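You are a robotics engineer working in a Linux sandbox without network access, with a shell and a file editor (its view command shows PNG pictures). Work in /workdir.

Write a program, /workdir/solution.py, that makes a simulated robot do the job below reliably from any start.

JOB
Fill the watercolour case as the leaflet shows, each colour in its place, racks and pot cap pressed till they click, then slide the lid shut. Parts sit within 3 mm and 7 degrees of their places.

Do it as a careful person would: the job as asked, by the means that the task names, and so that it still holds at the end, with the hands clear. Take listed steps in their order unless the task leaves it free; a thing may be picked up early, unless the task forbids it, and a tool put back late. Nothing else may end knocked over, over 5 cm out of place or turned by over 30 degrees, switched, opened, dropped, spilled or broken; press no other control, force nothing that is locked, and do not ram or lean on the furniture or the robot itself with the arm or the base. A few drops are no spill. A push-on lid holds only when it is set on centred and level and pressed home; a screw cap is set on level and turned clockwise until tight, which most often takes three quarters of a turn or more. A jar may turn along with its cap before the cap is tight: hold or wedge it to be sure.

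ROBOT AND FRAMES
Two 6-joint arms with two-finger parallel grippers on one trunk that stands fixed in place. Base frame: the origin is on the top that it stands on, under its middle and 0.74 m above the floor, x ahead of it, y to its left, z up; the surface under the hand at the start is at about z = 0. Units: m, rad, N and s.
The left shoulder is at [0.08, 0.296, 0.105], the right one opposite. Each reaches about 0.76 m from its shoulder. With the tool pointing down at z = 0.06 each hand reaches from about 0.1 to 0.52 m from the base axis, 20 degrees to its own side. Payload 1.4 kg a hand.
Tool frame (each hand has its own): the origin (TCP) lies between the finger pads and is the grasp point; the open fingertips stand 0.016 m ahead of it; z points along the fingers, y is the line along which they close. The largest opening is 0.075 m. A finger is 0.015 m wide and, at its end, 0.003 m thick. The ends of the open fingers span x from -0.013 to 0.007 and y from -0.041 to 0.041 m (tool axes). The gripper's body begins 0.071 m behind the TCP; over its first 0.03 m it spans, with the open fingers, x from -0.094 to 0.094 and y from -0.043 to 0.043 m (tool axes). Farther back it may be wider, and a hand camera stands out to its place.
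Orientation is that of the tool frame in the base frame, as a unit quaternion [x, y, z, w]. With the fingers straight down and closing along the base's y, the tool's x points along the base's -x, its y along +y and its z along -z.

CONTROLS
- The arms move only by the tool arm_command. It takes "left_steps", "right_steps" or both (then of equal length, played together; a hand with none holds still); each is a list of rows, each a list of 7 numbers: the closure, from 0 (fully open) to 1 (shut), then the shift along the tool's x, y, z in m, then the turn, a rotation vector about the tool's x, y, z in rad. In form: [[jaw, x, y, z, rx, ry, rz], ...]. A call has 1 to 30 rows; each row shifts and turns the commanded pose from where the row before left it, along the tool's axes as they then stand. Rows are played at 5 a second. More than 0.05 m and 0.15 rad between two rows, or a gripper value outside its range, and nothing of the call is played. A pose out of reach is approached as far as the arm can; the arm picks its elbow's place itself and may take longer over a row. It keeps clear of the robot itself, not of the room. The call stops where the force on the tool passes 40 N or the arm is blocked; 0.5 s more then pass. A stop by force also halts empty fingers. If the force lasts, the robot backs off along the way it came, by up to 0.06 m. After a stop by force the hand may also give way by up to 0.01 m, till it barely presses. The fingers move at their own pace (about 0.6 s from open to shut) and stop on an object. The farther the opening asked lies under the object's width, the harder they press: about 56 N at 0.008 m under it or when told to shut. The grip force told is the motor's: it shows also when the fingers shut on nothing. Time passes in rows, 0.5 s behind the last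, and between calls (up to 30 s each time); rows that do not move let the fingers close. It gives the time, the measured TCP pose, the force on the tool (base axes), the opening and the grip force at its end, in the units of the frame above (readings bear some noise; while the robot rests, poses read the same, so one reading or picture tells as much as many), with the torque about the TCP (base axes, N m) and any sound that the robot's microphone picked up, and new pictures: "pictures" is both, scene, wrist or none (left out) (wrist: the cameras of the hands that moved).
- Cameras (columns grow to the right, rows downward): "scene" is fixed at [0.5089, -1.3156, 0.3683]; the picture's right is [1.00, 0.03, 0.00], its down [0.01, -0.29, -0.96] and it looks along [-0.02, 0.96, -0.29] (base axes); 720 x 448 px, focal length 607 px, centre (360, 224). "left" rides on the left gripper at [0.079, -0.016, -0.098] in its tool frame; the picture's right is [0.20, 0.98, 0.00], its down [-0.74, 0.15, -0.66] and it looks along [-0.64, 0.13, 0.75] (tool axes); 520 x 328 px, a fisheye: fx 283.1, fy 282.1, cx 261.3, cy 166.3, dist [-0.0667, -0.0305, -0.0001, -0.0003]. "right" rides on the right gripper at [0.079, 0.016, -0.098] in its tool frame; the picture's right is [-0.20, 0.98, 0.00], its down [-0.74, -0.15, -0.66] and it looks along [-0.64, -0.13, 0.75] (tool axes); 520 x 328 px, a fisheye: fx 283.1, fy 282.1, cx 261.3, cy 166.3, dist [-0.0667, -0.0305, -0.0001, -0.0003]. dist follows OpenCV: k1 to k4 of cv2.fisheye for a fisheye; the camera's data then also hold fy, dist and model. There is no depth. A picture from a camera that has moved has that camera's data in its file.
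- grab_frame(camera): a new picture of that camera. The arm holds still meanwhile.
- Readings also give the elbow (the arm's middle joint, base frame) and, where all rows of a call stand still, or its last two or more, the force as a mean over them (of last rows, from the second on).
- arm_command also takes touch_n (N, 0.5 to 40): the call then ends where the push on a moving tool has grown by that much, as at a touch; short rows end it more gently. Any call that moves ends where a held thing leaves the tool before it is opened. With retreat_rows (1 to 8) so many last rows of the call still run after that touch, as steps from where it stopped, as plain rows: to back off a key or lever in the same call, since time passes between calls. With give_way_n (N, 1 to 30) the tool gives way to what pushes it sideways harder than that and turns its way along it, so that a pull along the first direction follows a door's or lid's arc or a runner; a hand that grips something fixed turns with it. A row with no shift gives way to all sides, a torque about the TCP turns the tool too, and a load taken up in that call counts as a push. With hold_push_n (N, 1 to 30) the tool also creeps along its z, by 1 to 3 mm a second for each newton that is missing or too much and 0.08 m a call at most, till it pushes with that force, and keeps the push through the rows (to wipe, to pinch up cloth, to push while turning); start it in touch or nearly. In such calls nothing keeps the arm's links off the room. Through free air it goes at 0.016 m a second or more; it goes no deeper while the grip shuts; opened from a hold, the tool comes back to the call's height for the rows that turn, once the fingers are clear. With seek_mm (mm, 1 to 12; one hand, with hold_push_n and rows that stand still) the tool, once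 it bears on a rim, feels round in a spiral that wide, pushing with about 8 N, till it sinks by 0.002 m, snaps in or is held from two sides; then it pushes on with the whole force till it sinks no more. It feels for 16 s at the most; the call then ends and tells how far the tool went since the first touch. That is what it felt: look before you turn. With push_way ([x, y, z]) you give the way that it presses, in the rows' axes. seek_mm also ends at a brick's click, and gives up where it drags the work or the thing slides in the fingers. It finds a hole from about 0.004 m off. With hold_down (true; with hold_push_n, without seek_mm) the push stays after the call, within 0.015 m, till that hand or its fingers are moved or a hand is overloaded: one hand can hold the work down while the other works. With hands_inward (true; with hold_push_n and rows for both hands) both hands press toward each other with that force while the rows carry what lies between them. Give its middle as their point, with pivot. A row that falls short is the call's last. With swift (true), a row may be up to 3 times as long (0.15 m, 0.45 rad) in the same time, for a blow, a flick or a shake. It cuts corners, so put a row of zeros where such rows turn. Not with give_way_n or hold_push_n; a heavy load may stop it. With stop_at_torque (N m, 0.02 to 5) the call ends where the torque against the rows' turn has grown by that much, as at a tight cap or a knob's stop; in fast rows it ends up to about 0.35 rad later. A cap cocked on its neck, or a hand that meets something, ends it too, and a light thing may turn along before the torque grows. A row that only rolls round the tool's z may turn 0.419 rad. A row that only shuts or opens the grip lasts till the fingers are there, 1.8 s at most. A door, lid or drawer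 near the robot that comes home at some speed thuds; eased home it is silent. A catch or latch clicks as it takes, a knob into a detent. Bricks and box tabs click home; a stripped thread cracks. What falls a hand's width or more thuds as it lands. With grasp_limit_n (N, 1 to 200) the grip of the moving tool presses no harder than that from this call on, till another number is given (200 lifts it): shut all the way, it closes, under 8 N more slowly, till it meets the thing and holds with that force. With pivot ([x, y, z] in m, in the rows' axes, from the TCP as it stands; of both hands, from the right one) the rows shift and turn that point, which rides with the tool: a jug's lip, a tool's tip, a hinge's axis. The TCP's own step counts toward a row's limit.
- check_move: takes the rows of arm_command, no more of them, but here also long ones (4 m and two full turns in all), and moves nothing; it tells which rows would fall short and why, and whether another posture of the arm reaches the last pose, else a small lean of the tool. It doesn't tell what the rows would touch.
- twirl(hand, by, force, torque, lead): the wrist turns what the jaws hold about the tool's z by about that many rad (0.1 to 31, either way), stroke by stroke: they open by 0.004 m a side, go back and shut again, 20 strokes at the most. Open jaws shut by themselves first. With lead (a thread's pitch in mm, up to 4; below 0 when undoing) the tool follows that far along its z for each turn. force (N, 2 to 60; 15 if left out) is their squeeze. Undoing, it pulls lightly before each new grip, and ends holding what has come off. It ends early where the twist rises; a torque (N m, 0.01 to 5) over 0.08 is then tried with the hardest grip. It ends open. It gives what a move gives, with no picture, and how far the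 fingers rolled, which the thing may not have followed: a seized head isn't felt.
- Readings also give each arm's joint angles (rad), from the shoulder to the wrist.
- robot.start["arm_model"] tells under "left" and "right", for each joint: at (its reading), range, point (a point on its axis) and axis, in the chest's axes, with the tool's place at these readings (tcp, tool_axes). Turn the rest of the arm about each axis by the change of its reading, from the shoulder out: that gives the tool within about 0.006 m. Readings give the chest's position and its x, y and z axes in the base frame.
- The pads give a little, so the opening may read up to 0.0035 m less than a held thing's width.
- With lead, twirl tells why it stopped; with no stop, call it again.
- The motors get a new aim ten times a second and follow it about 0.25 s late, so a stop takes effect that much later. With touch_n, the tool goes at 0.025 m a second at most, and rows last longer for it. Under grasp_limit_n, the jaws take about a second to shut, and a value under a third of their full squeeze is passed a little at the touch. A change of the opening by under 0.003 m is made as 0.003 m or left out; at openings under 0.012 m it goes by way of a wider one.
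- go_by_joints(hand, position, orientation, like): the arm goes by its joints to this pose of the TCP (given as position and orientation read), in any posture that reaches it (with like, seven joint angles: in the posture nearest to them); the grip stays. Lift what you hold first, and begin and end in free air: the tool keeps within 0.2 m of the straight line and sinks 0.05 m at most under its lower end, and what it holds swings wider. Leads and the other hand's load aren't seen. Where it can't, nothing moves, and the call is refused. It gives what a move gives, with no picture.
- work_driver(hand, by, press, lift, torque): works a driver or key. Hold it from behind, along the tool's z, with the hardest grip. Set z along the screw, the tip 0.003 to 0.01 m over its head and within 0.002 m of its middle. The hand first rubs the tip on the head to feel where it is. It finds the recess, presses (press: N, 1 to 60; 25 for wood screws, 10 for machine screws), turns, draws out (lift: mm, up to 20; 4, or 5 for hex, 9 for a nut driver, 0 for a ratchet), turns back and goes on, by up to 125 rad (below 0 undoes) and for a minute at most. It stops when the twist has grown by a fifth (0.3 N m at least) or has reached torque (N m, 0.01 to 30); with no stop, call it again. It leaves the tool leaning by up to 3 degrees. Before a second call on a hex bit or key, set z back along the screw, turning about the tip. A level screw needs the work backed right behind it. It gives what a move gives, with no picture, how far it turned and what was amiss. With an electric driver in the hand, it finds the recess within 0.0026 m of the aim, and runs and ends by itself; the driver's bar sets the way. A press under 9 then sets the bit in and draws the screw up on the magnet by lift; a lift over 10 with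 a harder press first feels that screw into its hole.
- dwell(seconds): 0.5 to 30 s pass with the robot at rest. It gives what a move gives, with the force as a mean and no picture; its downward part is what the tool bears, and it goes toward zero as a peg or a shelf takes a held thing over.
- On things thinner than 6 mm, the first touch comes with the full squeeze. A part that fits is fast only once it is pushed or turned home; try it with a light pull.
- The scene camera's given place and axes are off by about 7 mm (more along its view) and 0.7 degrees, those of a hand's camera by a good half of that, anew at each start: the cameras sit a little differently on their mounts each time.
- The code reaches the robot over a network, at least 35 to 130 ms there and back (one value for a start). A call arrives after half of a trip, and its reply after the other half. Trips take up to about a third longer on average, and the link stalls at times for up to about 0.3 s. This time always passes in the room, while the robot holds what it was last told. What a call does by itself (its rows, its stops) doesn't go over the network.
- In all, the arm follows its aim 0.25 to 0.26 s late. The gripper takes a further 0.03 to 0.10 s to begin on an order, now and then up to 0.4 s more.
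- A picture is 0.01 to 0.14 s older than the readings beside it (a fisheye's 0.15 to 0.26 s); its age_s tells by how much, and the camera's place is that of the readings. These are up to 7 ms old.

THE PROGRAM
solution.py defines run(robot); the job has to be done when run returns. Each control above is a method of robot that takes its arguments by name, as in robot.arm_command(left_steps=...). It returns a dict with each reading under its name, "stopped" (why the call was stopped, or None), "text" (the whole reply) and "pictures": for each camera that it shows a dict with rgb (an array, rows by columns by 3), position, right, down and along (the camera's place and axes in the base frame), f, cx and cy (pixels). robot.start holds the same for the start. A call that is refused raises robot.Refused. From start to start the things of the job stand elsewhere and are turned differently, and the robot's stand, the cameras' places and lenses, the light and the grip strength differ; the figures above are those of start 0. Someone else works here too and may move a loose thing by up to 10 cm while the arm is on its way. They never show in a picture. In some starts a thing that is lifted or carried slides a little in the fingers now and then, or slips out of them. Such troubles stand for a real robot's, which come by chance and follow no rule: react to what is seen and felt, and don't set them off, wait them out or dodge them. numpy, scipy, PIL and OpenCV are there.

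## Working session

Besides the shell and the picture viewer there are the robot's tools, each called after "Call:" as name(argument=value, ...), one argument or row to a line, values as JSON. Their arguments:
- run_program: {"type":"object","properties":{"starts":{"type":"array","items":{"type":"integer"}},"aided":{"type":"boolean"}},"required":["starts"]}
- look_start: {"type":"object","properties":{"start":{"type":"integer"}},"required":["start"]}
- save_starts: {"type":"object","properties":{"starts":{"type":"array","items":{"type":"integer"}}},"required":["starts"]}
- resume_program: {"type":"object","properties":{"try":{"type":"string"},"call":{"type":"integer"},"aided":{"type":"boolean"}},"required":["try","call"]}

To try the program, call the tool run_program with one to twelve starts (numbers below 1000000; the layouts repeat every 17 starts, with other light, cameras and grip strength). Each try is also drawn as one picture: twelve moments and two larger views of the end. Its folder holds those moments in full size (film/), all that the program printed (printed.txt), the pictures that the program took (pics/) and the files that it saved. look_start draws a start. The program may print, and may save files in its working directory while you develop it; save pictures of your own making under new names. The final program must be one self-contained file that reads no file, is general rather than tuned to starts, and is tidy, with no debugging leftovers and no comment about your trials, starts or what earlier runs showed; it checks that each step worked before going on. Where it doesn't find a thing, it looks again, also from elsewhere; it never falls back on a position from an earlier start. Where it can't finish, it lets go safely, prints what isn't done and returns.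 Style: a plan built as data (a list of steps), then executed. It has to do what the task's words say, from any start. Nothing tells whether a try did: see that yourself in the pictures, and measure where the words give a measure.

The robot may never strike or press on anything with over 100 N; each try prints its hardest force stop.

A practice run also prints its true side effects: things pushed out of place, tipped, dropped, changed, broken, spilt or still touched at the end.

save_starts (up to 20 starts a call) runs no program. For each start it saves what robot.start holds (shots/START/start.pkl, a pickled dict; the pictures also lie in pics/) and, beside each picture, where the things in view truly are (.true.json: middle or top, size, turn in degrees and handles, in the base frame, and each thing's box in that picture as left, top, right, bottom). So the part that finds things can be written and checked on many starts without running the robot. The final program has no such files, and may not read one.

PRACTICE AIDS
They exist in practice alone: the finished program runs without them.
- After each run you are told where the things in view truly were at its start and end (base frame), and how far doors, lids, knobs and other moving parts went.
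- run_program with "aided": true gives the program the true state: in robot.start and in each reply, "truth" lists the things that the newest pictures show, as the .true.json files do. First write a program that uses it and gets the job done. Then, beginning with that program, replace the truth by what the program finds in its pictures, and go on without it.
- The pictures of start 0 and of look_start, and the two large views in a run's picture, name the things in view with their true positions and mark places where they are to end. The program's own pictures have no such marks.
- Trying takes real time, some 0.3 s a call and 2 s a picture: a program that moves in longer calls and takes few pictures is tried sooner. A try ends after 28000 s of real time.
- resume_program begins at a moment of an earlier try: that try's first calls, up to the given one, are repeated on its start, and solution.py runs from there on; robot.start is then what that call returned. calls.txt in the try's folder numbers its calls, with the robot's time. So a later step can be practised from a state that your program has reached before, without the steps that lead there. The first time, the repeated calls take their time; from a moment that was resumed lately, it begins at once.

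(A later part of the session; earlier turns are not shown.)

Call:
run_program(
  starts=[19,22,23,25,27,28,29,30,31,32,33],
  aided=true,
)

```text
start 19: the program ran to its end; ended at 1624 s after 840 calls; force stops 2, the hardest at 40 N; side effects: none; picture: runs/054_start19/film.png
truly, at the start (base frame, m): watercolour case middle [0.264, -0.086, 0.026], turned -180.0 degrees; paint pan middle [0.278, 0.137, 0.013], turned 71.0 degrees; paint pan middle [0.41, 0.34, 0.013], turned -19.0 degrees; paint pan middle [0.219, 0.355, 0.013], turned -133.0 degrees; paint pan middle [0.425, 0.141, 0.013], turned 63.0 degrees; paint pan middle [0.193, 0.261, 0.013], turned -104.0 degrees; paint pan middle [0.356, 0.354, 0.013], turned 121.0 degrees; paint pan middle [0.269, 0.277, 0.013], turned 174.0 degrees; paint pan middle [0.476, 0.14, 0.013], turned -114.0 degrees; paint pan middle [0.17, 0.177, 0.01], turned -173.0 degrees; paint pan middle [0.345, 0.133, 0.013], turned 158.0 degrees; mixing well middle [0.195, -0.247, 0.013], turned 144.0 degrees; mixing well middle [0.253, -0.366, 0.015], turned -131.0 degrees; rinsing pot middle [0.164, -0.354, 0.012], turned -179.0 degrees; travel brush middle [0.307, -0.371, 0.018], turned -90.0 degrees; sliding lid middle [0.417, -0.37, 0.025], turned -90.0 degrees
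truly, at the end (base frame, m): watercolour case middle [0.264, -0.086, 0.026], turned -180.0 degrees; paint pan middle [0.354, -0.111, 0.021], turned 0.0 degrees; paint pan middle [0.33, -0.112, 0.021], turned 0.0 degrees; paint pan middle [0.307, -0.111, 0.021], turned 1.0 degrees; paint pan middle [0.282, -0.112, 0.021], turned -179.0 degrees; paint pan middle [0.258, -0.112, 0.021], turned 0.0 degrees; paint pan middle [0.354, -0.06, 0.021], turned -180.0 degrees; paint pan middle [0.33, -0.06, 0.021], turned -180.0 degrees; paint pan middle [0.306, -0.06, 0.021], turned 178.0 degrees; paint pan middle [0.282, -0.06, 0.021], turned 0.0 degrees; paint pan middle [0.258, -0.059, 0.021], turned -180.0 degrees; mixing well middle [0.152, -0.189, 0.009], turned 129.0 degrees; mixing well middle [0.253, -0.366, 0.015], turned -131.0 degrees; rinsing pot middle [0.164, -0.354, 0.012], turned -179.0 degrees; travel brush middle [0.307, -0.371, 0.018], turned -90.0 degrees; sliding lid middle [0.417, -0.37, 0.025], turned -90.0 degrees
orange pan: the orange pan would not go in
red pan: the red pan would not go in
inner well: the well is not where it was
inner well: the right arm was held up: stopped in row 10 (right hand): the force on the tool passed its limit at 40 N (the readings are from after the stop); the commanded pose is now the measured one
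inner well: the hand did not get to the well
inner well: the right arm was held up: out of reach
inner well: the right arm was held up: stopped in row 10 (right hand): the force on the tool passed its limit at 40 N (the readings are from after the stop); the commanded pose is now the measured one
inner well: the hand did not get to the well
inner well: the well is not where it was
LEFT ['inner well', 'outer well', 'pot'] calls 840 clock 1624.0 real 1008

start 22: the program ran to its end; ended at 786 s after 452 calls; force stops 0; side effects: none; picture: runs/054_start22/film.png
truly, at the start (base frame, m): watercolour case middle [0.364, -0.369, 0.026], turned 24.0 degrees; paint pan middle [0.146, -0.105, 0.013], turned 72.0 degrees; paint pan middle [0.327, -0.131, 0.013], turned -11.0 degrees; paint pan middle [0.204, -0.167, 0.013], turned -70.0 degrees; paint pan middle [0.134, -0.03, 0.013], turned -45.0 degrees; paint pan middle [0.148, -0.224, 0.012], turned 137.0 degrees; paint pan middle [0.284, -0.054, 0.013], turned 167.0 degrees; paint pan middle [0.1, -0.176, 0.012], turned 138.0 degrees; paint pan middle [0.17, -0.067, 0.013], turned -45.0 degrees; paint pan middle [0.147, -0.334, 0.007], turned 7.0 degrees; paint pan middle [0.398, -0.053, 0.013], turned -90.0 degrees; mixing well middle [0.504, -0.503, 0.015], turned -45.0 degrees; mixing well middle [0.66, -0.642, 0.015], turned 73.0 degrees; rinsing pot middle [0.538, -0.623, 0.016], turned 24.0 degrees; travel brush middle [0.621, -0.54, 0.018], turned -45.0 degrees; sliding lid middle [0.698, -0.462, 0.025], turned -45.0 degrees
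truly, at the end (base frame, m): watercolour case middle [0.364, -0.369, 0.026], turned 24.0 degrees; paint pan middle [0.272, -0.382, 0.021], turned 24.0 degrees; paint pan middle [0.294, -0.372, 0.021], turned 23.0 degrees; paint pan middle [0.315, -0.362, 0.021], turned -157.0 degrees; paint pan middle [0.338, -0.353, 0.021], turned 24.0 degrees; paint pan middle [0.359, -0.344, 0.021], turned 24.0 degrees; paint pan middle [0.292, -0.43, 0.021], turned -157.0 degrees; paint pan middle [0.314, -0.42, 0.021], turned 24.0 degrees; paint pan middle [0.336, -0.41, 0.021], turned -157.0 degrees; paint pan middle [0.147, -0.334, 0.007], turned 7.0 degrees; paint pan middle [0.398, -0.053, 0.013], turned -90.0 degrees; mixing well middle [0.504, -0.503, 0.015], turned -45.0 degrees; mixing well middle [0.66, -0.642, 0.015], turned 73.0 degrees; rinsing pot middle [0.538, -0.623, 0.016], turned 24.0 degrees; travel brush middle [0.621, -0.54, 0.018], turned -45.0 degrees; sliding lid middle [0.698, -0.462, 0.025], turned -45.0 degrees
orange pan: the pan is not where it was
purple pan: the pan is not where it was
purple pan: the right arm was held up: out of reach
purple pan: the pan is not where it was
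brown pan: the right arm was held up: out of reach
brown pan: the right arm was held up: out of reach
brown pan: the right arm was held up: out of reach
brown pan: the right arm was held up: stopped in row 4 (right hand): the arm was blocked (arm near the robot's body); the commanded pose is now the measured one
brown pan: the right arm was held up: stopped in row 3 (right hand): the arm was blocked (hand on the robot's body); the commanded pose is now the measured one
brown pan: the right arm was held up: stopped in row 3 (right hand): the arm was blocked (hand on the robot's body); the commanded pose is now the measured one
brown pan: the right arm was held up: stopped in row 3 (right hand): the arm was blocked (arm near the robot's body); the commanded pose is now the measured one
LEFT ['brown pan', 'black pan', 'inner well'] calls 452 clock 786.0 real 508

start 23: the program ran to its end; ended at 1422 s after 794 calls; force stops 0; side effects: none; picture: runs/054_start23/film.png
truly, at the start (base frame, m): watercolour case middle [0.45, -0.28, 0.026], turned -175.0 degrees; paint pan middle [0.131, -0.342, 0.007], turned -170.0 degrees; paint pan middle [0.197, 0.037, 0.013], turned -148.0 degrees; paint pan middle [0.269, -0.216, 0.013], turned -97.0 degrees; paint pan middle [0.124, -0.006, 0.013], turned -175.0 degrees; paint pan middle [0.028, -0.093, 0.012], turned -78.0 degrees; paint pan middle [0.414, -0.049, 0.013], turned -2.0 degrees; paint pan middle [0.187, -0.115, 0.013], turned -118.0 degrees; paint pan middle [0.374, 0.011, 0.007], turned -142.0 degrees; paint pan middle [0.121, -0.135, 0.013], turned 62.0 degrees; paint pan middle [0.302, -0.144, 0.013], turned 115.0 degrees; mixing well middle [0.408, -0.587, 0.009], turned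 26.0 degrees; mixing well middle [0.591, -0.576, 0.015], turned -85.0 degrees; rinsing pot middle [0.523, -0.612, 0.016], turned 175.0 degrees; travel brush middle [0.621, -0.54, 0.018], turned -45.0 degrees; sliding lid middle [0.698, -0.462, 0.025], turned -45.0 degrees
truly, at the end (base frame, m): watercolour case middle [0.457, -0.289, 0.026], turned -167.0 degrees; paint pan middle [0.55, -0.294, 0.021], turned 13.0 degrees; paint pan middle [0.527, -0.3, 0.021], turned -167.0 degrees; paint pan middle [0.503, -0.305, 0.021], turned -167.0 degrees; paint pan middle [0.48, -0.31, 0.021], turned 12.0 degrees; paint pan middle [0.456, -0.315, 0.021], turned -167.0 degrees; paint pan middle [0.54, -0.244, 0.021], turned 13.0 degrees; paint pan middle [0.516, -0.249, 0.021], turned -167.0 degrees; paint pan middle [0.493, -0.254, 0.021], turned -167.0 degrees; paint pan middle [0.149, -0.18, 0.013], turned 61.0 degrees; paint pan middle [0.302, -0.143, 0.013], turned 115.0 degrees; mixing well middle [0.408, -0.587, 0.009], turned 26.0 degrees; mixing well middle [0.591, -0.576, 0.015], turned -85.0 degrees; rinsing pot middle [0.523, -0.612, 0.016], turned 175.0 degrees; travel brush middle [0.621, -0.54, 0.018], turned -45.0 degrees; sliding lid middle [0.698, -0.462, 0.025], turned -45.0 degrees
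yellow pan: the right arm was held up: stopped in row 20 (right hand): the arm was blocked (arm near the robot's body); the commanded pose is now the measured one
orange pan: the orange pan would not go in
orange pan: the orange pan would not go in
orange pan: the orange pan would not go in
pink pan: the pink pan would not go in
pink pan: the pan is red, not pink
pink pan: the pan is red, not pink
pink pan: the pan is red, not pink
pink pan: the pan is red, not pink
purple pan: the pan is not where it was
teal pan: the teal pan would not go in
green pan: the pan was not gripped
green pan: the pan is not where it was
green pan: the pan was not gripped
green pan: the pan is black, not green
green pan: the green pan is out of reach
green pan: the green pan is out of reach
green pan: the green pan is out of reach
LEFT ['green pan', 'brown pan', 'black pan'] calls 794 clock 1421.9 real 878

start 25: the program ran to its end; ended at 1579 s after 751 calls; force stops 0; side effects: none; picture: runs/054_start25/film.png
truly, at the start (base frame, m): watercolour case middle [0.341, 0.202, 0.026], turned 165.0 degrees; paint pan middle [0.298, 0.562, 0.013], turned 44.0 degrees; paint pan middle [0.521, 0.568, 0.007], turned 28.0 degrees; paint pan middle [0.231, 0.463, 0.013], turned 75.0 degrees; paint pan middle [0.363, 0.639, 0.011], turned -58.0 degrees; paint pan middle [0.221, 0.671, 0.007], turned -108.0 degrees; paint pan middle [0.336, 0.45, 0.013], turned -53.0 degrees; paint pan middle [0.074, 0.55, 0.007], turned -89.0 degrees; paint pan middle [0.382, 0.398, 0.013], turned -12.0 degrees; paint pan middle [0.132, 0.563, 0.007], turned -124.0 degrees; paint pan middle [0.479, 0.595, 0.013], turned 70.0 degrees; mixing well middle [0.091, -0.041, 0.009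], turned -148.0 degrees; mixing well middle [0.161, -0.082, 0.009], turned -87.0 degrees; rinsing pot middle [0.247, -0.164, 0.018], turned -155.0 degrees; travel brush middle [0.307, -0.071, 0.018], turned -90.0 degrees; sliding lid middle [0.417, -0.07, 0.025], turned -90.0 degrees
truly, at the end (base frame, m): watercolour case middle [0.188, 0.226, 0.026], turned -94.0 degrees; paint pan middle [0.221, 0.315, 0.021], turned 86.0 degrees; paint pan middle [0.219, 0.291, 0.021], turned 86.0 degrees; paint pan middle [0.218, 0.267, 0.021], turned 86.0 degrees; paint pan middle [0.221, 0.242, 0.025], turned -94.0 degrees; paint pan middle [0.214, 0.218, 0.021], turned -94.0 degrees; paint pan middle [0.17, 0.318, 0.021], turned 86.0 degrees; paint pan middle [0.168, 0.295, 0.021], turned -95.0 degrees; paint pan middle [0.166, 0.271, 0.021], turned 86.0 degrees; paint pan middle [0.164, 0.247, 0.021], turned -95.0 degrees; paint pan middle [0.162, 0.222, 0.021], turned 85.0 degrees; mixing well middle [0.151, 0.126, 0.021], turned 7.0 degrees; mixing well middle [0.153, 0.164, 0.021], turned 146.0 degrees; travel brush middle [0.192, 0.268, 0.031], turned -94.0 degrees; sliding lid middle [0.187, 0.223, 0.053], turned -94.0 degrees; pan rack middle [0.165, 0.27, 0.015], turned 85.0 degrees
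orange pan: the orange pan would not go in
brush: the right arm can't reach
brush: the brush is not where it was
LEFT [] calls 751 clock 1577.0 real 1083

start 27: the program ran to its end; ended at 745 s after 416 calls; force stops 0; side effects: none; picture: runs/054_start27/film.png
truly, at the start (base frame, m): watercolour case middle [0.374, -0.371, 0.026], turned 59.0 degrees; paint pan middle [0.121, -0.162, 0.013], turned -10.0 degrees; paint pan middle [0.382, -0.049, 0.013], turned 47.0 degrees; paint pan middle [0.105, -0.076, 0.013], turned 2.0 degrees; paint pan middle [0.338, -0.013, 0.013], turned -78.0 degrees; paint pan middle [0.204, -0.104, 0.013], turned 56.0 degrees; paint pan middle [0.139, -0.224, 0.011], turned -62.0 degrees; paint pan middle [0.159, -0.019, 0.013], turned -50.0 degrees; paint pan middle [0.125, -0.348, 0.007], turned 108.0 degrees; paint pan middle [0.281, -0.177, 0.013], turned -45.0 degrees; mixing well middle [0.51, -0.483, 0.015], turned -118.0 degrees; mixing well middle [0.554, -0.593, 0.015], turned -63.0 degrees; rinsing pot middle [0.601, -0.754, 0.012], turned -72.0 degrees; travel brush middle [0.609, -0.521, 0.018], turned -46.0 degrees; sliding lid middle [0.778, -0.49, 0.023], turned 102.0 degrees; pan rack middle [0.241, 0.087, 0.011], turned -22.0 degrees
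truly, at the end (base frame, m): watercolour case middle [0.374, -0.371, 0.026], turned 59.0 degrees; paint pan middle [0.318, -0.414, 0.021], turned 59.0 degrees; paint pan middle [0.331, -0.394, 0.021], turned 60.0 degrees; paint pan middle [0.343, -0.374, 0.021], turned -121.0 degrees; paint pan middle [0.355, -0.353, 0.021], turned 59.0 degrees; paint pan middle [0.152, -0.239, 0.013], turned 45.0 degrees; paint pan middle [0.16, -0.018, 0.013], turned -50.0 degrees; paint pan middle [0.125, -0.348, 0.007], turned 108.0 degrees; paint pan middle [0.282, -0.176, 0.013], turned -45.0 degrees; mixing well middle [0.51, -0.483, 0.015], turned -118.0 degrees; mixing well middle [0.554, -0.593, 0.015], turned -63.0 degrees; rinsing pot middle [0.601, -0.754, 0.012], turned -72.0 degrees; travel brush middle [0.609, -0.521, 0.018], turned -46.0 degrees; sliding lid middle [0.778, -0.49, 0.023], turned 102.0 degrees; pan rack middle [0.375, -0.421, 0.015], turned -121.0 degrees; pan rack middle [0.33, -0.394, 0.015], turned -121.0 degrees
look over the bench: the left arm was held up: stopped in row 30 (left hand): the arm was blocked; the commanded pose is now the measured one
warm rack: the right arm has no free way
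teal pan: the pan is not where it was
teal pan: the right arm was held up: out of reach
teal pan: the right arm was held up: out of reach
teal pan: the right arm was held up: out of reach
teal pan: the pan is not where it was
teal pan: the right arm was held up: out of reach
teal pan: the right arm was held up: out of reach
LEFT ['teal pan', 'green pan', 'brown pan'] calls 416 clock 744.9 real 505

start 28: the program ran to its end; ended at 1465 s after 861 calls; force stops 0; side effects: none; picture: runs/054_start28/film.png
truly, at the start (base frame, m): watercolour case middle [0.297, 0.238, 0.026], turned -159.0 degrees; paint pan middle [0.238, 0.6, 0.013], turned 21.0 degrees; paint pan middle [0.341, 0.647, 0.013], turned 125.0 degrees; paint pan middle [0.286, 0.443, 0.013], turned 32.0 degrees; paint pan middle [0.401, 0.656, 0.013], turned -132.0 degrees; paint pan middle [0.208, 0.653, 0.013], turned 57.0 degrees; paint pan middle [0.411, 0.429, 0.013], turned 127.0 degrees; paint pan middle [0.186, 0.43, 0.01], turned 179.0 degrees; paint pan middle [0.492, 0.426, 0.013], turned -130.0 degrees; paint pan middle [0.291, 0.63, 0.013], turned 2.0 degrees; paint pan middle [0.347, 0.438, 0.013], turned -116.0 degrees; mixing well middle [0.06, -0.094, 0.009], turned -170.0 degrees; mixing well middle [0.249, -0.214, 0.012], turned -23.0 degrees; rinsing pot middle [0.306, -0.185, 0.018], turned -1.0 degrees; travel brush middle [0.307, -0.071, 0.018], turned -90.0 degrees; sliding lid middle [0.417, -0.079, 0.025], turned 93.0 degrees
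truly, at the end (base frame, m): watercolour case middle [0.299, 0.246, 0.026], turned -161.0 degrees; paint pan middle [0.392, 0.252, 0.021], turned 20.0 degrees; paint pan middle [0.37, 0.244, 0.021], turned 20.0 degrees; paint pan middle [0.347, 0.236, 0.021], turned 20.0 degrees; paint pan middle [0.325, 0.228, 0.021], turned -161.0 degrees; paint pan middle [0.302, 0.22, 0.021], turned 20.0 degrees; mixing well middle [0.06, -0.094, 0.009], turned -170.0 degrees; travel brush middle [0.307, -0.071, 0.018], turned -90.0 degrees; sliding lid middle [0.417, -0.079, 0.025], turned 93.0 degrees; pan rack middle [0.347, 0.236, 0.015], turned 20.0 degrees; pot cap middle [0.194, 0.025, 0.009], turned 73.0 degrees; parts board middle [0.35, 0.547, 0.003], turned -90.0 degrees
pink pan: the pink pan would not go in
pink pan: the pink pan would not go in
purple pan: the purple pan would not go in
teal pan: the left arm was held up: out of reach
black pan: the pan was not gripped
black pan: the pan is not where it was
black pan: the pan is brown, not black
black pan: the black pan was not found
black pan: the black pan was not found
black pan: the black pan was not found
black pan: the black pan was not found
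LEFT ['black pan', 'inner well', 'outer well'] calls 861 clock 1464.9 real 945

start 29: the program ran to its end; ended at 1374 s after 748 calls; force stops 0; side effects: none; picture: runs/054_start29/film.png
truly, at the start (base frame, m): watercolour case middle [0.333, -0.402, 0.026], turned 131.0 degrees; paint pan middle [0.032, -0.117, 0.01], turned 48.0 degrees; paint pan middle [0.382, 0.007, 0.01], turned -100.0 degrees; paint pan middle [0.134, -0.262, 0.007], turned -52.0 degrees; paint pan middle [0.252, -0.066, 0.013], turned -24.0 degrees; paint pan middle [0.144, -0.183, 0.013], turned -29.0 degrees; paint pan middle [0.325, -0.051, 0.013], turned 118.0 degrees; paint pan middle [0.106, -0.137, 0.013], turned -161.0 degrees; paint pan middle [0.219, 0.014, 0.013], turned -7.0 degrees; paint pan middle [0.117, -0.03, 0.013], turned -113.0 degrees; paint pan middle [0.281, -0.177, 0.013], turned -45.0 degrees; mixing well middle [0.482, -0.511, 0.015], turned 104.0 degrees; mixing well middle [0.549, -0.582, 0.015], turned 134.0 degrees; rinsing pot middle [0.627, -0.711, 0.016], turned -155.0 degrees; travel brush middle [0.621, -0.54, 0.018], turned -45.0 degrees; sliding lid middle [0.714, -0.455, 0.025], turned -35.0 degrees
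truly, at the end (base frame, m): watercolour case middle [0.334, -0.402, 0.026], turned 129.0 degrees; paint pan middle [0.37, -0.489, 0.022], turned -51.0 degrees; paint pan middle [0.355, -0.471, 0.022], turned 129.0 degrees; paint pan middle [0.34, -0.452, 0.022], turned -51.0 degrees; paint pan middle [0.326, -0.433, 0.022], turned -51.0 degrees; paint pan middle [0.143, -0.183, 0.013], turned -29.0 degrees; paint pan middle [0.325, -0.051, 0.013], turned 118.0 degrees; paint pan middle [0.106, -0.137, 0.013], turned -162.0 degrees; paint pan middle [0.219, 0.014, 0.013], turned -7.0 degrees; paint pan middle [0.117, -0.03, 0.013], turned -113.0 degrees; paint pan middle [0.28, -0.178, 0.013], turned -45.0 degrees; mixing well middle [0.482, -0.511, 0.015], turned 104.0 degrees; mixing well middle [0.549, -0.582, 0.015], turned 134.0 degrees; rinsing pot middle [0.627, -0.711, 0.016], turned -155.0 degrees; travel brush middle [0.621, -0.54, 0.018], turned -45.0 degrees; sliding lid middle [0.714, -0.455, 0.025], turned -35.0 degrees
yellow pan: the yellow pan would not go in
red pan: the right arm was held up: out of reach
red pan: the pan is not where it was
red pan: the pan was not gripped
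red pan: the red pan would not go in
pink pan: the pan is black, not pink
pink pan: the pink pan was not found
pink pan: the pink pan was not found
pink pan: the pink pan was not found
pink pan: the pink pan was not found
pink pan: the pan is not where it was
pink pan: the pink pan was not found
LEFT ['pink pan', 'purple pan', 'blue pan'] calls 748 clock 1373.6 real 888

start 30: the program ran to its end; ended at 652 s after 368 calls; force stops 0; side effects: none; picture: runs/054_start30/film.png
truly, at the start (base frame, m): watercolour case middle [0.206, 0.1, 0.026], turned -155.0 degrees; paint pan middle [0.243, 0.46, 0.013], turned 23.0 degrees; paint pan middle [0.385, 0.415, 0.013], turned -30.0 degrees; paint pan middle [0.125, 0.418, 0.007], turned 81.0 degrees; paint pan middle [0.446, 0.555, 0.013], turned 92.0 degrees; paint pan middle [0.214, 0.525, 0.013], turned 110.0 degrees; paint pan middle [0.48, 0.281, 0.01], turned -87.0 degrees; paint pan middle [0.29, 0.327, 0.013], turned -131.0 degrees; paint pan middle [0.409, 0.334, 0.013], turned 169.0 degrees; paint pan middle [0.264, 0.53, 0.013], turned 117.0 degrees; paint pan middle [0.531, 0.522, 0.01], turned 10.0 degrees; mixing well middle [0.099, -0.06, 0.009], turned 167.0 degrees; mixing well middle [0.207, -0.115, 0.015], turned -117.0 degrees; rinsing pot middle [0.284, -0.314, 0.015], turned 120.0 degrees; travel brush middle [0.307, -0.171, 0.018], turned -90.0 degrees; sliding lid middle [0.456, -0.224, 0.024], turned 93.0 degrees
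truly, at the end (base frame, m): watercolour case middle [0.206, 0.1, 0.026], turned -155.0 degrees; paint pan middle [0.298, 0.113, 0.021], turned 25.0 degrees; paint pan middle [0.277, 0.104, 0.021], turned 25.0 degrees; paint pan middle [0.255, 0.094, 0.021], turned 25.0 degrees; paint pan middle [0.233, 0.083, 0.021], turned 25.0 degrees; paint pan middle [0.211, 0.074, 0.021], turned 25.0 degrees; paint pan middle [0.48, 0.281, 0.01], turned -87.0 degrees; paint pan middle [0.29, 0.327, 0.013], turned -131.0 degrees; paint pan middle [0.409, 0.334, 0.013], turned 169.0 degrees; paint pan middle [0.264, 0.53, 0.013], turned 117.0 degrees; paint pan middle [0.531, 0.522, 0.01], turned 10.0 degrees; mixing well middle [0.099, -0.06, 0.009], turned 167.0 degrees; mixing well middle [0.207, -0.115, 0.015], turned -117.0 degrees; rinsing pot middle [0.284, -0.314, 0.015], turned 120.0 degrees; travel brush middle [0.307, -0.171, 0.018], turned -90.0 degrees; sliding lid middle [0.456, -0.224, 0.024], turned 93.0 degrees
blue pan: the blue pan is out of reach
blue pan: the blue pan is out of reach
blue pan: the blue pan is out of reach
blue pan: the blue pan is out of reach
blue pan: the blue pan is out of reach
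blue pan: the blue pan is out of reach
blue pan: the blue pan is out of reach
LEFT ['blue pan', 'teal pan', 'green pan'] calls 368 clock 652.0 real 467

start 31: the program ran to its end; ended at 1081 s after 608 calls; force stops 1, the hardest at 40 N; side effects: none; picture: runs/054_start31/film.png
truly, at the start (base frame, m): watercolour case middle [0.273, -0.245, 0.026], turned -16.0 degrees; paint pan middle [0.267, -0.037, 0.013], turned 38.0 degrees; paint pan middle [0.497, -0.071, 0.013], turned -32.0 degrees; paint pan middle [0.373, 0.124, 0.013], turned 2.0 degrees; paint pan middle [0.127, -0.01, 0.007], turned -64.0 degrees; paint pan middle [0.439, 0.17, 0.01], turned -91.0 degrees; paint pan middle [0.079, 0.079, 0.007], turned -9.0 degrees; paint pan middle [0.321, -0.087, 0.013], turned 30.0 degrees; paint pan middle [0.211, 0.142, 0.013], turned -151.0 degrees; paint pan middle [0.325, 0.169, 0.011], turned 11.0 degrees; mixing well middle [0.15, -0.616, 0.009], turned 53.0 degrees; mixing well middle [0.104, -0.534, 0.009], turned -87.0 degrees; rinsing pot middle [0.249, -0.533, 0.018], turned 110.0 degrees; travel brush middle [0.311, -0.583, 0.018], turned -90.0 degrees; sliding lid middle [0.49, -0.653, 0.023], turned 179.0 degrees; pan rack middle [0.49, 0.016, 0.011], turned 45.0 degrees
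truly, at the end (base frame, m): watercolour case middle [0.273, -0.246, 0.026], turned -16.0 degrees; paint pan middle [0.194, -0.195, 0.021], turned -16.0 degrees; paint pan middle [0.217, -0.202, 0.021], turned 164.0 degrees; paint pan middle [0.24, -0.209, 0.021], turned -16.0 degrees; paint pan middle [0.263, -0.215, 0.021], turned 164.0 degrees; paint pan middle [0.286, -0.222, 0.021], turned 165.0 degrees; paint pan middle [0.18, -0.246, 0.021], turned 164.0 degrees; paint pan middle [0.203, -0.252, 0.021], turned -15.0 degrees; paint pan middle [0.226, -0.259, 0.021], turned -15.0 degrees; paint pan middle [0.249, -0.266, 0.021], turned 163.0 degrees; paint pan middle [0.209, -0.13, 0.007], turned -148.0 degrees; mixing well middle [0.15, -0.616, 0.009], turned 53.0 degrees; mixing well middle [0.104, -0.534, 0.009], turned -87.0 degrees; rinsing pot middle [0.249, -0.533, 0.018], turned 110.0 degrees; travel brush middle [0.311, -0.583, 0.018], turned -90.0 degrees; sliding lid middle [0.49, -0.653, 0.023], turned 179.0 degrees
blue pan: the pan is black, not blue
teal pan: the right arm was held up: out of reach
black pan: the right arm was held up: stopped in row 12 (right hand): the force on the tool passed its limit at 40 N (the readings are from after the stop); the commanded pose is now the measured one
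black pan: the black pan would not go in
black pan: the right arm was held up: stopped in row 28 (right hand): the held thing left the tool; the commanded pose is now the measured one
black pan: the black pan is out of reach
black pan: the black pan is out of reach
black pan: the black pan is out of reach
black pan: the black pan is out of reach
LEFT ['black pan', 'inner well', 'outer well'] calls 608 clock 1080.6 real 635

start 32: the program ran to its end; ended at 1783 s after 962 calls; force stops 0; side effects: paints lid is still touched; picture: runs/054_start32/film.png
truly, at the start (base frame, m): watercolour case middle [0.427, -0.301, 0.026], turned 67.0 degrees; paint pan middle [0.185, -0.189, 0.013], turned -172.0 degrees; paint pan middle [0.378, -0.092, 0.013], turned 148.0 degrees; paint pan middle [0.024, -0.084, 0.01], turned 15.0 degrees; paint pan middle [0.35, -0.137, 0.013], turned 18.0 degrees; paint pan middle [0.125, -0.253, 0.007], turned 76.0 degrees; paint pan middle [0.249, -0.068, 0.013], turned 154.0 degrees; paint pan middle [0.122, -0.181, 0.013], turned 162.0 degrees; paint pan middle [0.362, 0.018, 0.011], turned 142.0 degrees; paint pan middle [0.267, -0.2, 0.013], turned -28.0 degrees; paint pan middle [0.172, -0.066, 0.013], turned -3.0 degrees; mixing well middle [0.436, -0.719, 0.009], turned -132.0 degrees; mixing well middle [0.603, -0.687, 0.012], turned 79.0 degrees; rinsing pot middle [0.464, -0.63, 0.012], turned 143.0 degrees; travel brush middle [0.621, -0.54, 0.018], turned -45.0 degrees; sliding lid middle [0.793, -0.474, 0.024], turned 16.0 degrees
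truly, at the end (base frame, m): watercolour case middle [0.449, -0.28, 0.026], turned 48.0 degrees; paint pan middle [0.37, -0.33, 0.021], turned -132.0 degrees; paint pan middle [0.386, -0.312, 0.021], turned -132.0 degrees; paint pan middle [0.402, -0.294, 0.021], turned 48.0 degrees; paint pan middle [0.418, -0.276, 0.021], turned 48.0 degrees; paint pan middle [0.434, -0.258, 0.021], turned -132.0 degrees; paint pan middle [0.409, -0.365, 0.021], turned -132.0 degrees; paint pan middle [0.441, -0.329, 0.021], turned 49.0 degrees; rinsing pot middle [0.484, -0.199, 0.024], turned 88.0 degrees; travel brush middle [0.427, -0.305, 0.031], turned 49.0 degrees; sliding lid middle [0.796, -0.479, 0.024], turned 8.0 degrees; pan rack middle [0.402, -0.294, 0.015], turned -132.0 degrees; pan rack middle [0.44, -0.328, 0.015], turned 48.0 degrees; pot cap middle [0.484, -0.199, 0.035], turned 3.0 degrees; parts board middle [0.655, -0.506, 0.01], turned -45.0 degrees
purple pan: the pan is not where it was
purple pan: the right arm was held up: out of reach
purple pan: the right arm was held up: out of reach
purple pan: the right arm was held up: out of reach
purple pan: the right arm was held up: out of reach
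teal pan: the right arm was held up: out of reach
teal pan: the right arm was held up: out of reach
teal pan: the right arm was held up: out of reach
outer well: the right arm can't reach
fetch the lid: the right arm was held up: stopped in row 30 (right hand): the arm was blocked (hand on something outside); the commanded pose is now the measured one
fetch the lid: the right arm was held up: stopped in row 11 (right hand): the arm was blocked (hand on something outside); the commanded pose is now the measured one
fetch the lid: the right arm was held up: stopped in row 10 (right hand): the arm was blocked (hand on something outside); the commanded pose is now the measured one
fetch the lid: the right arm was held up: stopped in row 23 (right hand): the arm was blocked (hand on something outside); the commanded pose is now the measured one
fetch the lid: the right arm was held up: stopped in row 23 (right hand): the arm was blocked (hand on something outside); the commanded pose is now the measured one
fetch the lid: the fetch the lid is out of reach
fetch the lid: the right arm was held up: stopped in row 22 (right hand): the arm was blocked (hand on something outside); the commanded pose is now the measured one
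LEFT ['fetch the lid', 'put the boards back', 'lid'] calls 962 clock 1783.3 real 1026

start 33: the program ran to its end; ended at 1482 s after 821 calls; force stops 0; side effects: none; picture: runs/054_start33/film.png
truly, at the start (base frame, m): watercolour case middle [0.316, -0.392, 0.026], turned 50.0 degrees; paint pan middle [0.174, -0.298, 0.007], turned -163.0 degrees; paint pan middle [0.268, 0.035, 0.013], turned -88.0 degrees; paint pan middle [0.134, -0.03, 0.013], turned -45.0 degrees; paint pan middle [0.12, -0.11, 0.013], turned 121.0 degrees; paint pan middle [0.246, 0.137, 0.007], turned -131.0 degrees; paint pan middle [0.064, -0.153, 0.007], turned 44.0 degrees; paint pan middle [0.221, -0.116, 0.013], turned 57.0 degrees; paint pan middle [0.16, -0.197, 0.013], turned 66.0 degrees; paint pan middle [0.34, -0.163, 0.012], turned -176.0 degrees; mixing well middle [0.705, -0.644, 0.012], turned 60.0 degrees; mixing well middle [0.583, -0.551, 0.015], turned -174.0 degrees; rinsing pot middle [0.505, -0.584, 0.016], turned 42.0 degrees; travel brush middle [0.622, -0.533, 0.018], turned -46.0 degrees; sliding lid middle [0.7, -0.457, 0.025], turned -46.0 degrees; pan rack middle [0.363, -0.045, 0.011], turned 145.0 degrees
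truly, at the end (base frame, m): watercolour case middle [0.316, -0.392, 0.026], turned 50.0 degrees; paint pan middle [0.237, -0.444, 0.021], turned -130.0 degrees; paint pan middle [0.253, -0.426, 0.021], turned -130.0 degrees; paint pan middle [0.269, -0.408, 0.021], turned 50.0 degrees; paint pan middle [0.285, -0.389, 0.021], turned -130.0 degrees; paint pan middle [0.3, -0.372, 0.021], turned 49.0 degrees; paint pan middle [0.278, -0.478, 0.021], turned -130.0 degrees; paint pan middle [0.34, -0.405, 0.021], turned -130.0 degrees; mixing well middle [0.717, -0.654, 0.009], turned 56.0 degrees; rinsing pot middle [0.505, -0.584, 0.016], turned 42.0 degrees; travel brush middle [0.622, -0.533, 0.018], turned -46.0 degrees; sliding lid middle [0.701, -0.457, 0.025], turned -46.0 degrees; pan rack middle [0.309, -0.441, 0.015], turned 49.0 degrees; pan rack middle [0.269, -0.408, 0.015], turned -131.0 degrees; pot cap middle [0.601, -0.688, 0.008], turned -18.0 degrees; parts board middle [0.656, -0.5, 0.01], turned -46.0 degrees
red pan: the right arm was held up: stopped in row 6 (right hand): the held thing left the tool; the commanded pose is now the measured one
teal pan: the right arm was held up: out of reach
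teal pan: the right arm was held up: out of reach
teal pan: the right arm was held up: out of reach
teal pan: the pan is not where it was
brown pan: the brown pan would not go in
black pan: the pan is not where it was
outer well: the hand did not get to the well
outer well: the right arm can't reach
outer well: the right arm can't reach
outer well: the well is not where it was
outer well: the right arm can't reach
outer well: the hand did not get to the well
outer well: the right arm can't reach
LEFT ['outer well', 'pot', 'pot cap'] calls 821 clock 1481.5 real 901
```

```bash
cd /workdir
grep -h ">>" runs/054*/notes.txt | sed 's/^[0-9]* *>> //' | sed 's/[-0-9.]\+/N/g' | cut -c1-200 | sort | uniq -c | sort -rn | head -20; sed -n 213,246p src/a_geometry.py
```

```text
    830 stops so far: N
    159 stops so far: N, the hardest at N N
     23 heard: snap
     16 right hand out of reach, approached as far as the arm can: row N (row N: the arm would meet the robot's body; short by N m and N rad)
      6 stops so far: N | stopped in row N (right hand): the arm was blocked (hand on something outside); the commanded pose is now the measured one
      5 right hand out of reach, approached as far as the arm can: row N (row N: the arm would meet the robot's body; short by N m and N rad) | stops so far: N
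      3 stops so far: N, the hardest at N N | stopped in row N (right hand): the force on the tool passed its limit at N N (the readings are from after the stop); the commanded pose is now the measured one
      2 stops so far: N | stopped in row N (right hand): the arm was blocked (hand on the robot's body); the commanded pose is now the measured one
      2 stops so far: N | stopped in row N (right hand): the arm was blocked (arm near the robot's body); the commanded pose is now the measured one
      2 heard: snap | stops so far: N
      2 heard: pop
      1 the left forearm leant on something, up to N N | stops so far: N | stopped in row N (left hand): the arm was blocked; the commanded pose is now the measured one
      1 stops so far: N, the hardest at N N | stopped in row N (right hand): the held thing left the tool; the commanded pose is now the measured one
      1 stops so far: N | stopped (right hand): the arm was blocked (arm near the robot's body); the commanded pose is now the measured one
      1 stopped in row N (right hand): the held thing left the tool; the commanded pose is now the measured one
      1 right hand out of reach, approached as far as the arm can: row N (row N: the arm would meet the robot's body; short by N m and N rad) | stops so far: N, the hardest at N N
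      1 right hand out of reach, approached as far as the arm can: row N (row N: the arm would meet the robot's body; short by N m and N rad) | stops so far: N | stopped in row N (right hand): the arm was blo
      1 left hand out of reach, approached as far as the arm can: row N (row N: the arm would meet the robot's body; short by N m and N rad)
# The robot as balls (x, y, z, radius). The hand's are in the tool frame, a finger's y from its pad.
FINGER_BALLS = MM * np.array([
    [4.5, 1.3, 14, 2], [-3, 1.3, 14, 2], [4.5, 2, 6, 2.5], [-8, 2, 6, 2.5], [4, 2.5, -2, 3],
    [-11, 2.5, -2, 3], [3, 3.5, -11, 4], [-14, 3.5, -11, 4], [2, 5.5, -21, 6], [-18, 5.5, -21, 6],
    [0, 8, -32, 8], [-22, 8, -32, 8], [-3, 11, -45, 11], [-27, 11, -45, 11],
    [-3, 12, -60, 12], [-45, 11, -50, 11], [-65, 12, -61, 12], [-83, 12, -66, 11]])
BODY_BALLS = MM * np.array(
    [[x, y, -80, 12] for x in (0, -28, -56, -83) for y in (-33, 0, 33)]
    + [[-44, 0, z, 36] for z in (-112, -140, -170)] + [[x, 0, -108, 10] for x in (5, 30, 55)])
CAMERA_BALL = MM * np.array([87, 0, -107, 21])
HAND_OUTLINE = MM * np.array([[0, 0, -20, 55], [-45, 0, -80, 65], [-44, 0, -150, 42], [20, 0, -95, 50], [85, 0, -107, 40]])
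UPPER_BALLS = np.array([[0, 0, z, 0.04 if z else 0.048] for z in np.linspace(0, UPPER_ARM, 7)]
                       + [[0, y, UPPER_ARM, 0.04] for y in (-0.03, 0.03)])
FORE_BALLS = np.array([[x, 0, FOREARM[1], 0.038] for x in np.linspace(0.03, FOREARM[0], 6)]
                      + [[FOREARM[0], y, FOREARM[1], 0.038] for y in (-0.03, 0.03)])
MOTOR_BALLS = np.array([[0.035, 0, -WRIST, 0.038], [0.072, 0, -WRIST, 0.04]])
PILLAR_BALLS = np.array([[0, 0, -0.09, 0.038], [0, 0, -0.06, 0.038]])
MAST_BALLS = np.array([[0, 0, 0.01, 0.056], [0, 0, 0.04, 0.057], [0, 0, 0.08, 0.041]]
                      + [[0.004 - 0.31 * s, 0, 0.07 + 0.95 * s, 0.027] for s in np.arange(0.03, 0.75, 0.035)])
FOOT = MM * np.array([39, 103, 59])     # the box round an arm's foot that the controller keeps the hand out of


def hand_balls(side, gap):
    camera = CAMERA_BALL + (0, -0.018 * side, 0, 0)
    return np.vstack([(FINGER_BALLS + (0, gap / 2, 0, 0)) * (1, s, 1, 1) for s in (1, -1)]
                     + [BODY_BALLS, camera])


def arm_balls(root, q):
    """Balls round the pillar and upper arm, balls round the forearm and wrist, and the tool pose."""
    base, shoulder, elbow, pitch, _, _, tool = links(root, q)
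    upper = np.concatenate([placed(base, PILLAR_BALLS), placed(shoulder, UPPER_BALLS)], -2)
    return upper, np.concatenate([placed(elbow, FORE_BALLS), placed(pitch, MOTOR_BALLS)], -2), tool
```

```bash
cd /workdir && cat > t83.py <<'E'
from dl import *
import re
def comps(arm,motor,gap):
    upper,fore,tool=arm_balls(arm.root,motor);hand=placed(tool,hand_balls(arm.side,gap))
    f=box_distance(hand[:,:3]-arm.root*(1,1,0),-FOOT,FOOT)-hand[:,3]
    u=norm(hand[:,None,:3]-upper[None,:,:3])-hand[:,None,3]-upper[None,:,3]
    m=norm(hand[:,None,:3]-MAST_BALLS[None,:,:3])-hand[:,None,3]-MAST_BALLS[None,:,3]
    return tool,f,u,m
if __name__=='__main__':
  for run in sorted(glob.glob('runs/054*')):
    L=pickle.load(open(run+'/log.pkl','rb'));w=loadck(run,'s0');lags={l['call']:l for l in L['lags']}
    for c,n,kw,r in L['log']:
        t=r['text']
        if "robot's body" in t:
            arm=w.arms['right hand' in t];arm.read(r);tool,f,u,m=comps(arm,arm.motor,arm.gap)
            i=np.unravel_index(u.argmin(),u.shape);j=np.unravel_index(m.argmin(),m.shape)
            sh=re.findall(r'short by ([0-9.]+) m and ([0-9.]+)',t)
            print(run[-2:],c,arm.name[0],'tcp',np.round((tool[:3,3]-arm.root*(1,1,0))/MM).astype(int),'t%d'%(tilt_of(tool@DOWN)/DEG),'q',np.round(arm.motor,2).tolist(),'g%d'%(arm.gap/MM),'foot %d(%d) up %d(%d,%d) mast %d(%d,%d)'%(f.min()/MM,f.argmin(),u.min()/MM,*i,m.min()/MM,*j),sh[:1],'B' if 'blocked' in t else '')
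E
python3 t83.py
```

```text
19 770 r tcp [ 86 113  59] t1 q [0.63, -0.62, 2.51, 1.23, -0.01, -1.89] g45 foot 19(22) up 3(34,2) mast 125(54,2) [('0.003', '0.017')] 
22 256 r tcp [91 55 53] t27 q [-0.25, -0.24, 2.5, 1.2, 0.36, -0.43] g46 foot 26(18) up 2(32,2) mast 213(0,1) [('0.004', '0.017')] 
22 434 r tcp [ 78 -37  17] t15 q [-0.93, -0.25, 2.58, 1.06, 0.13, -0.45] g34 foot 3(30) up 2(36,2) mast 254(54,1) [('0.006', '0.0')] 
22 437 r tcp [ 78 -35  24] t16 q [-0.92, -0.27, 2.57, 1.1, 0.14, -0.45] g42 foot 1(30) up 0(36,2) mast 256(54,1) [('0.008', '0.0')] 
22 440 r tcp [ 80 -37  29] t16 q [-0.92, -0.28, 2.55, 1.13, 0.14, -0.45] g49 foot 1(28) up 0(32,2) mast 259(54,1) [('0.005', '0.0')] 
22 443 r tcp [ 79 -36  32] t16 q [-0.93, -0.29, 2.54, 1.14, 0.14, -0.45] g58 foot -1(28) up -2(32,2) mast 260(54,1) [('0.005', '0.0')] B
22 444 r tcp [ 79 -36  32] t16 q [-0.93, -0.29, 2.54, 1.14, 0.14, -0.45] g58 foot -1(28) up -2(32,2) mast 260(54,1) [] B
22 446 r tcp [ 80 -36  33] t16 q [-0.93, -0.29, 2.54, 1.14, 0.14, -0.45] g65 foot -3(28) up -3(32,2) mast 260(54,1) [] B
22 449 r tcp [ 84 -36  35] t16 q [-0.93, -0.29, 2.53, 1.15, 0.16, -0.46] g73 foot -2(29) up -3(32,2) mast 263(54,1) [] B
22 452 r tcp [ 84 -35  35] t16 q [-0.93, -0.29, 2.53, 1.15, 0.16, -0.46] g73 foot -3(29) up -4(32,2) mast 263(54,1) [] B
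23 115 r tcp [ 84 -41  81] t20 q [-0.9, -0.24, 2.33, 1.38, 0.14, -0.42] g34 foot 25(18) up 8(26,2) mast 294(54,2) [] B
27 304 r tcp [93 39 71] t38 q [-0.5, -0.08, 2.44, 1.33, 0.41, -0.29] g44 foot 27(18) up 2(30,2) mast 232(0,1) [('0.007', '0.017')] 
27 325 r tcp [94 67 87] t3 q [0.31, -0.64, 2.4, 1.34, -0.04, -1.24] g0 foot 51(18) up 27(36,2) mast 154(54,2) [('0.003', '0.035')] 
27 348 r tcp [93 38 75] t37 q [-0.5, -0.12, 2.43, 1.35, 0.41, -0.29] g44 foot 28(18) up 1(30,2) mast 233(0,1) [('0.01', '0.0')] 
27 395 r tcp [91 47 68] t19 q [-0.17, -0.38, 2.45, 1.26, 0.27, -0.4] g44 foot 31(18) up 2(30,2) mast 212(54,2) [('0.004', '0.0')] 
27 416 r tcp [93 51 62] t17 q [-0.13, -0.39, 2.47, 1.22, 0.27, -0.44] g44 foot 33(18) up 4(32,2) mast 205(54,2) [('0.007', '0.0')] 
28 480 l tcp [104 157  29] t12 q [1.38, -0.46, 2.61, 0.87, -0.17, 1.72] g44 foot 12(16) up 44(47,2) mast 361(47,1) [('0.007', '0.0')] 
29 250 r tcp [85 45 87] t15 q [0.26, -0.3, 2.3, 1.41, -0.03, -0.63] g0 foot 38(18) up 22(26,2) mast 188(54,5) [('0.008', '0.035')] 
31 349 r tcp [ 13 388  23] t1 q [1.65, 0.51, 1.59, 1.03, -0.01, 1.38] g44 foot 239(14) up 205(50,8) mast 3(15,1) [('0.006', '0.0')] 
32 257 r tcp [116  -6  58] t0 q [0.27, -0.55, 2.49, 1.2, 0.01, 1.04] g45 foot 47(8) up 5(14,2) mast 217(17,1) [('0.005', '0.017')] 
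32 278 r tcp [114 -12  63] t8 q [-0.68, -0.57, 2.51, 1.26, 0.14, -1.15] g43 foot 42(27) up 3(31,2) mast 277(54,1) [('0.006', '0.0')] 
32 300 r tcp [114  -5  59] t1 q [0.27, -0.56, 2.49, 1.21, 0.02, 1.04] g43 foot 45(8) up 3(14,2) mast 216(17,1) [('0.005', '0.0')] 
32 324 r tcp [115  -6  62] t1 q [-0.44, -0.59, 2.49, 1.24, 0.02, -1.19] g46 foot 46(27) up 4(30,2) mast 246(54,1) [('0.005', '0.0')] 
32 409 r tcp [ 60 119  33] t0 q [0.78, -0.46, 2.55, 1.05, 0.01, -1.11] g43 foot 4(26) up 21(36,2) mast 94(54,2) [('0.005', '0.0')] 
32 431 r tcp [ 59 117  23] t7 q [0.95, -0.5, 2.59, 0.99, -0.11, -1.05] g46 foot 4(28) up 16(36,2) mast 97(54,1) [('0.007', '0.0')] 
32 452 r tcp [ 60 116  48] t7 q [0.61, -0.47, 2.52, 1.14, 0.12, -1.13] g46 foot 1(18) up 16(32,2) mast 110(54,2) [('0.009', '0.0')] 
33 342 r tcp [ 11 138  35] t2 q [1.33, -0.32, 2.45, 1.03, -0.04, -0.69] g44 foot 6(26) up 38(36,2) mast 75(13,1) [('0.005', '0.0')] 
33 362 r tcp [ 10 138  38] t2 q [1.32, -0.32, 2.44, 1.04, -0.02, -0.68] g44 foot 6(26) up 38(36,2) mast 75(13,1) [('0.003', '0.0')] 
33 388 r tcp [ 12 136  45] t2 q [1.67, -0.32, 2.42, 1.07, -0.01, 0.56] g33 foot 14(8) up 12(54,3) mast 41(35,2) [('0.01', '0.0')] 
```

```bash
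cd /workdir && grep -n "^JOINT_HIGH\|^JOINT_LOW" src/a_geometry.py; cat > t84.py <<'E'
from t83 import *
w=loadck('054_start22','s0');arm=w.arms[1];arm.errors*=0
R=np.array([rot_y(-p*DEG)@rot_x(s*DEG)@DOWN@rot_z(r*DEG) for p in range(-70,31,5) for s in range(-60,61,10) for r in range(-120,121,10)])
idx=[(p,s,r) for p in range(-70,31,5) for s in range(-60,61,10) for r in range(-120,121,10)]
for ang in (0,-35,-57,80):
  for r in (75,82,90,100,115,130):
    p=arm.root*(1,1,0)+apply(rot_z(ang*DEG),(r*MM,0,0.014));out=''
    for gap in (0,.044):
        tools=pose(p)@rot_z(ang*DEG)@R;tools=tools@pose(-fingertip(tools)) if gap==0 else shift(z=-.007)@tools@pose(-PAD)
        q=inverse(arm.root,tools);ok=arm.slack(q)>.03
        if gap: ok&=np.abs(tools[:,2,1])<.15
        g=np.where(ok,arm.self_gap(np.nan_to_num(q),gap),-1);h=placed(tools,hand_balls(-1,gap));g=np.where((h[...,2]-h[...,3]).min(-1)>0,g,-1);b=g.argmax()
        out+='  gap%d: %d %s n>8:%d'%(gap/MM,g[b]/MM,idx[b],(g>.008).sum())
    print(ang,r,out)
E
python3 t84.py
```

```text
166:JOINT_LOW = np.array([-2.58, -1.53, 0.25, -1.535, -1.53, -2.055])
167:JOINT_HIGH = np.array([2.58, 2.05, 3.05, 1.535, 1.53, 2.055])
0 75   gap0: 34 (-45, -50, 80) n>8:1164  gap44: 13 (-20, 10, 40) n>8:8
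0 82   gap0: 41 (-45, -50, 80) n>8:1290  gap44: 20 (-20, 20, 50) n>8:16
0 90   gap0: 49 (-55, -30, -90) n>8:1424  gap44: 27 (-25, 30, 50) n>8:22
0 100   gap0: 59 (-55, -30, -90) n>8:1596  gap44: 37 (-25, 30, 50) n>8:46
0 115   gap0: 74 (-55, -30, -90) n>8:1902  gap44: 48 (-20, 20, 50) n>8:128
0 130   gap0: 89 (-50, -30, -90) n>8:2254  gap44: 60 (-20, 20, 50) n>8:269
-35 75   gap0: 21 (-60, -30, -110) n>8:985  gap44: -1 (-35, 10, 20) n>8:0
-35 82   gap0: 26 (-60, -30, -110) n>8:1146  gap44: 4 (-35, 10, 20) n>8:0
-35 90   gap0: 33 (-35, -60, 60) n>8:1330  gap44: 11 (-35, 10, 20) n>8:2
-35 100   gap0: 41 (-35, -60, 60) n>8:1562  gap44: 19 (-35, 10, 20) n>8:20
-35 115   gap0: 53 (-30, -60, 60) n>8:1938  gap44: 30 (-35, 10, 20) n>8:97
-35 130   gap0: 65 (-20, -60, 50) n>8:2298  gap44: 42 (-25, 10, 30) n>8:238
-57 75   gap0: 0 (-60, -50, -120) n>8:0  gap44: -8 (-10, -10, -60) n>8:0
-57 82   gap0: 4 (-60, -50, -120) n>8:0  gap44: -2 (-10, -10, -60) n>8:0
-57 90   gap0: 8 (-55, -50, -120) n>8:61  gap44: 2 (-10, -10, -60) n>8:0
-57 100   gap0: 14 (-55, -50, -120) n>8:806  gap44: 8 (-10, -10, -60) n>8:1
-57 115   gap0: 22 (-50, -50, -120) n>8:1641  gap44: 16 (-5, 0, -60) n>8:30
-57 130   gap0: 30 (-50, -40, -110) n>8:2256  gap44: 26 (-20, -20, -50) n>8:99
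80 75   gap0: -26 (-50, 60, -60) n>8:0  gap44: -15 (-5, 0, 40) n>8:0
80 82   gap0: -22 (-55, 20, 110) n>8:0  gap44: -11 (-25, 10, 30) n>8:0
80 90   gap0: -15 (-30, -60, 60) n>8:0  gap44: -7 (-35, 10, 20) n>8:0
80 100   gap0: -6 (-30, -60, 60) n>8:0  gap44: -3 (-25, 0, 10) n>8:0
80 115   gap0: 8 (-30, -60, 60) n>8:90  gap44: 2 (-30, -10, -10) n>8:0
80 130   gap0: 23 (-50, 30, 90) n>8:1738  gap44: 16 (-40, 0, 0) n>8:15
```

```bash
cd /workdir && ./nt.sh 054_start32 820 962 | grep -v "relocate\|find_box\|miss\|EXC\|stops so far: [0-9]*$" | cut -c1-170 | sed -n '/fetch the lid s18/,$p' | head -40
```

```text
(no output)
```

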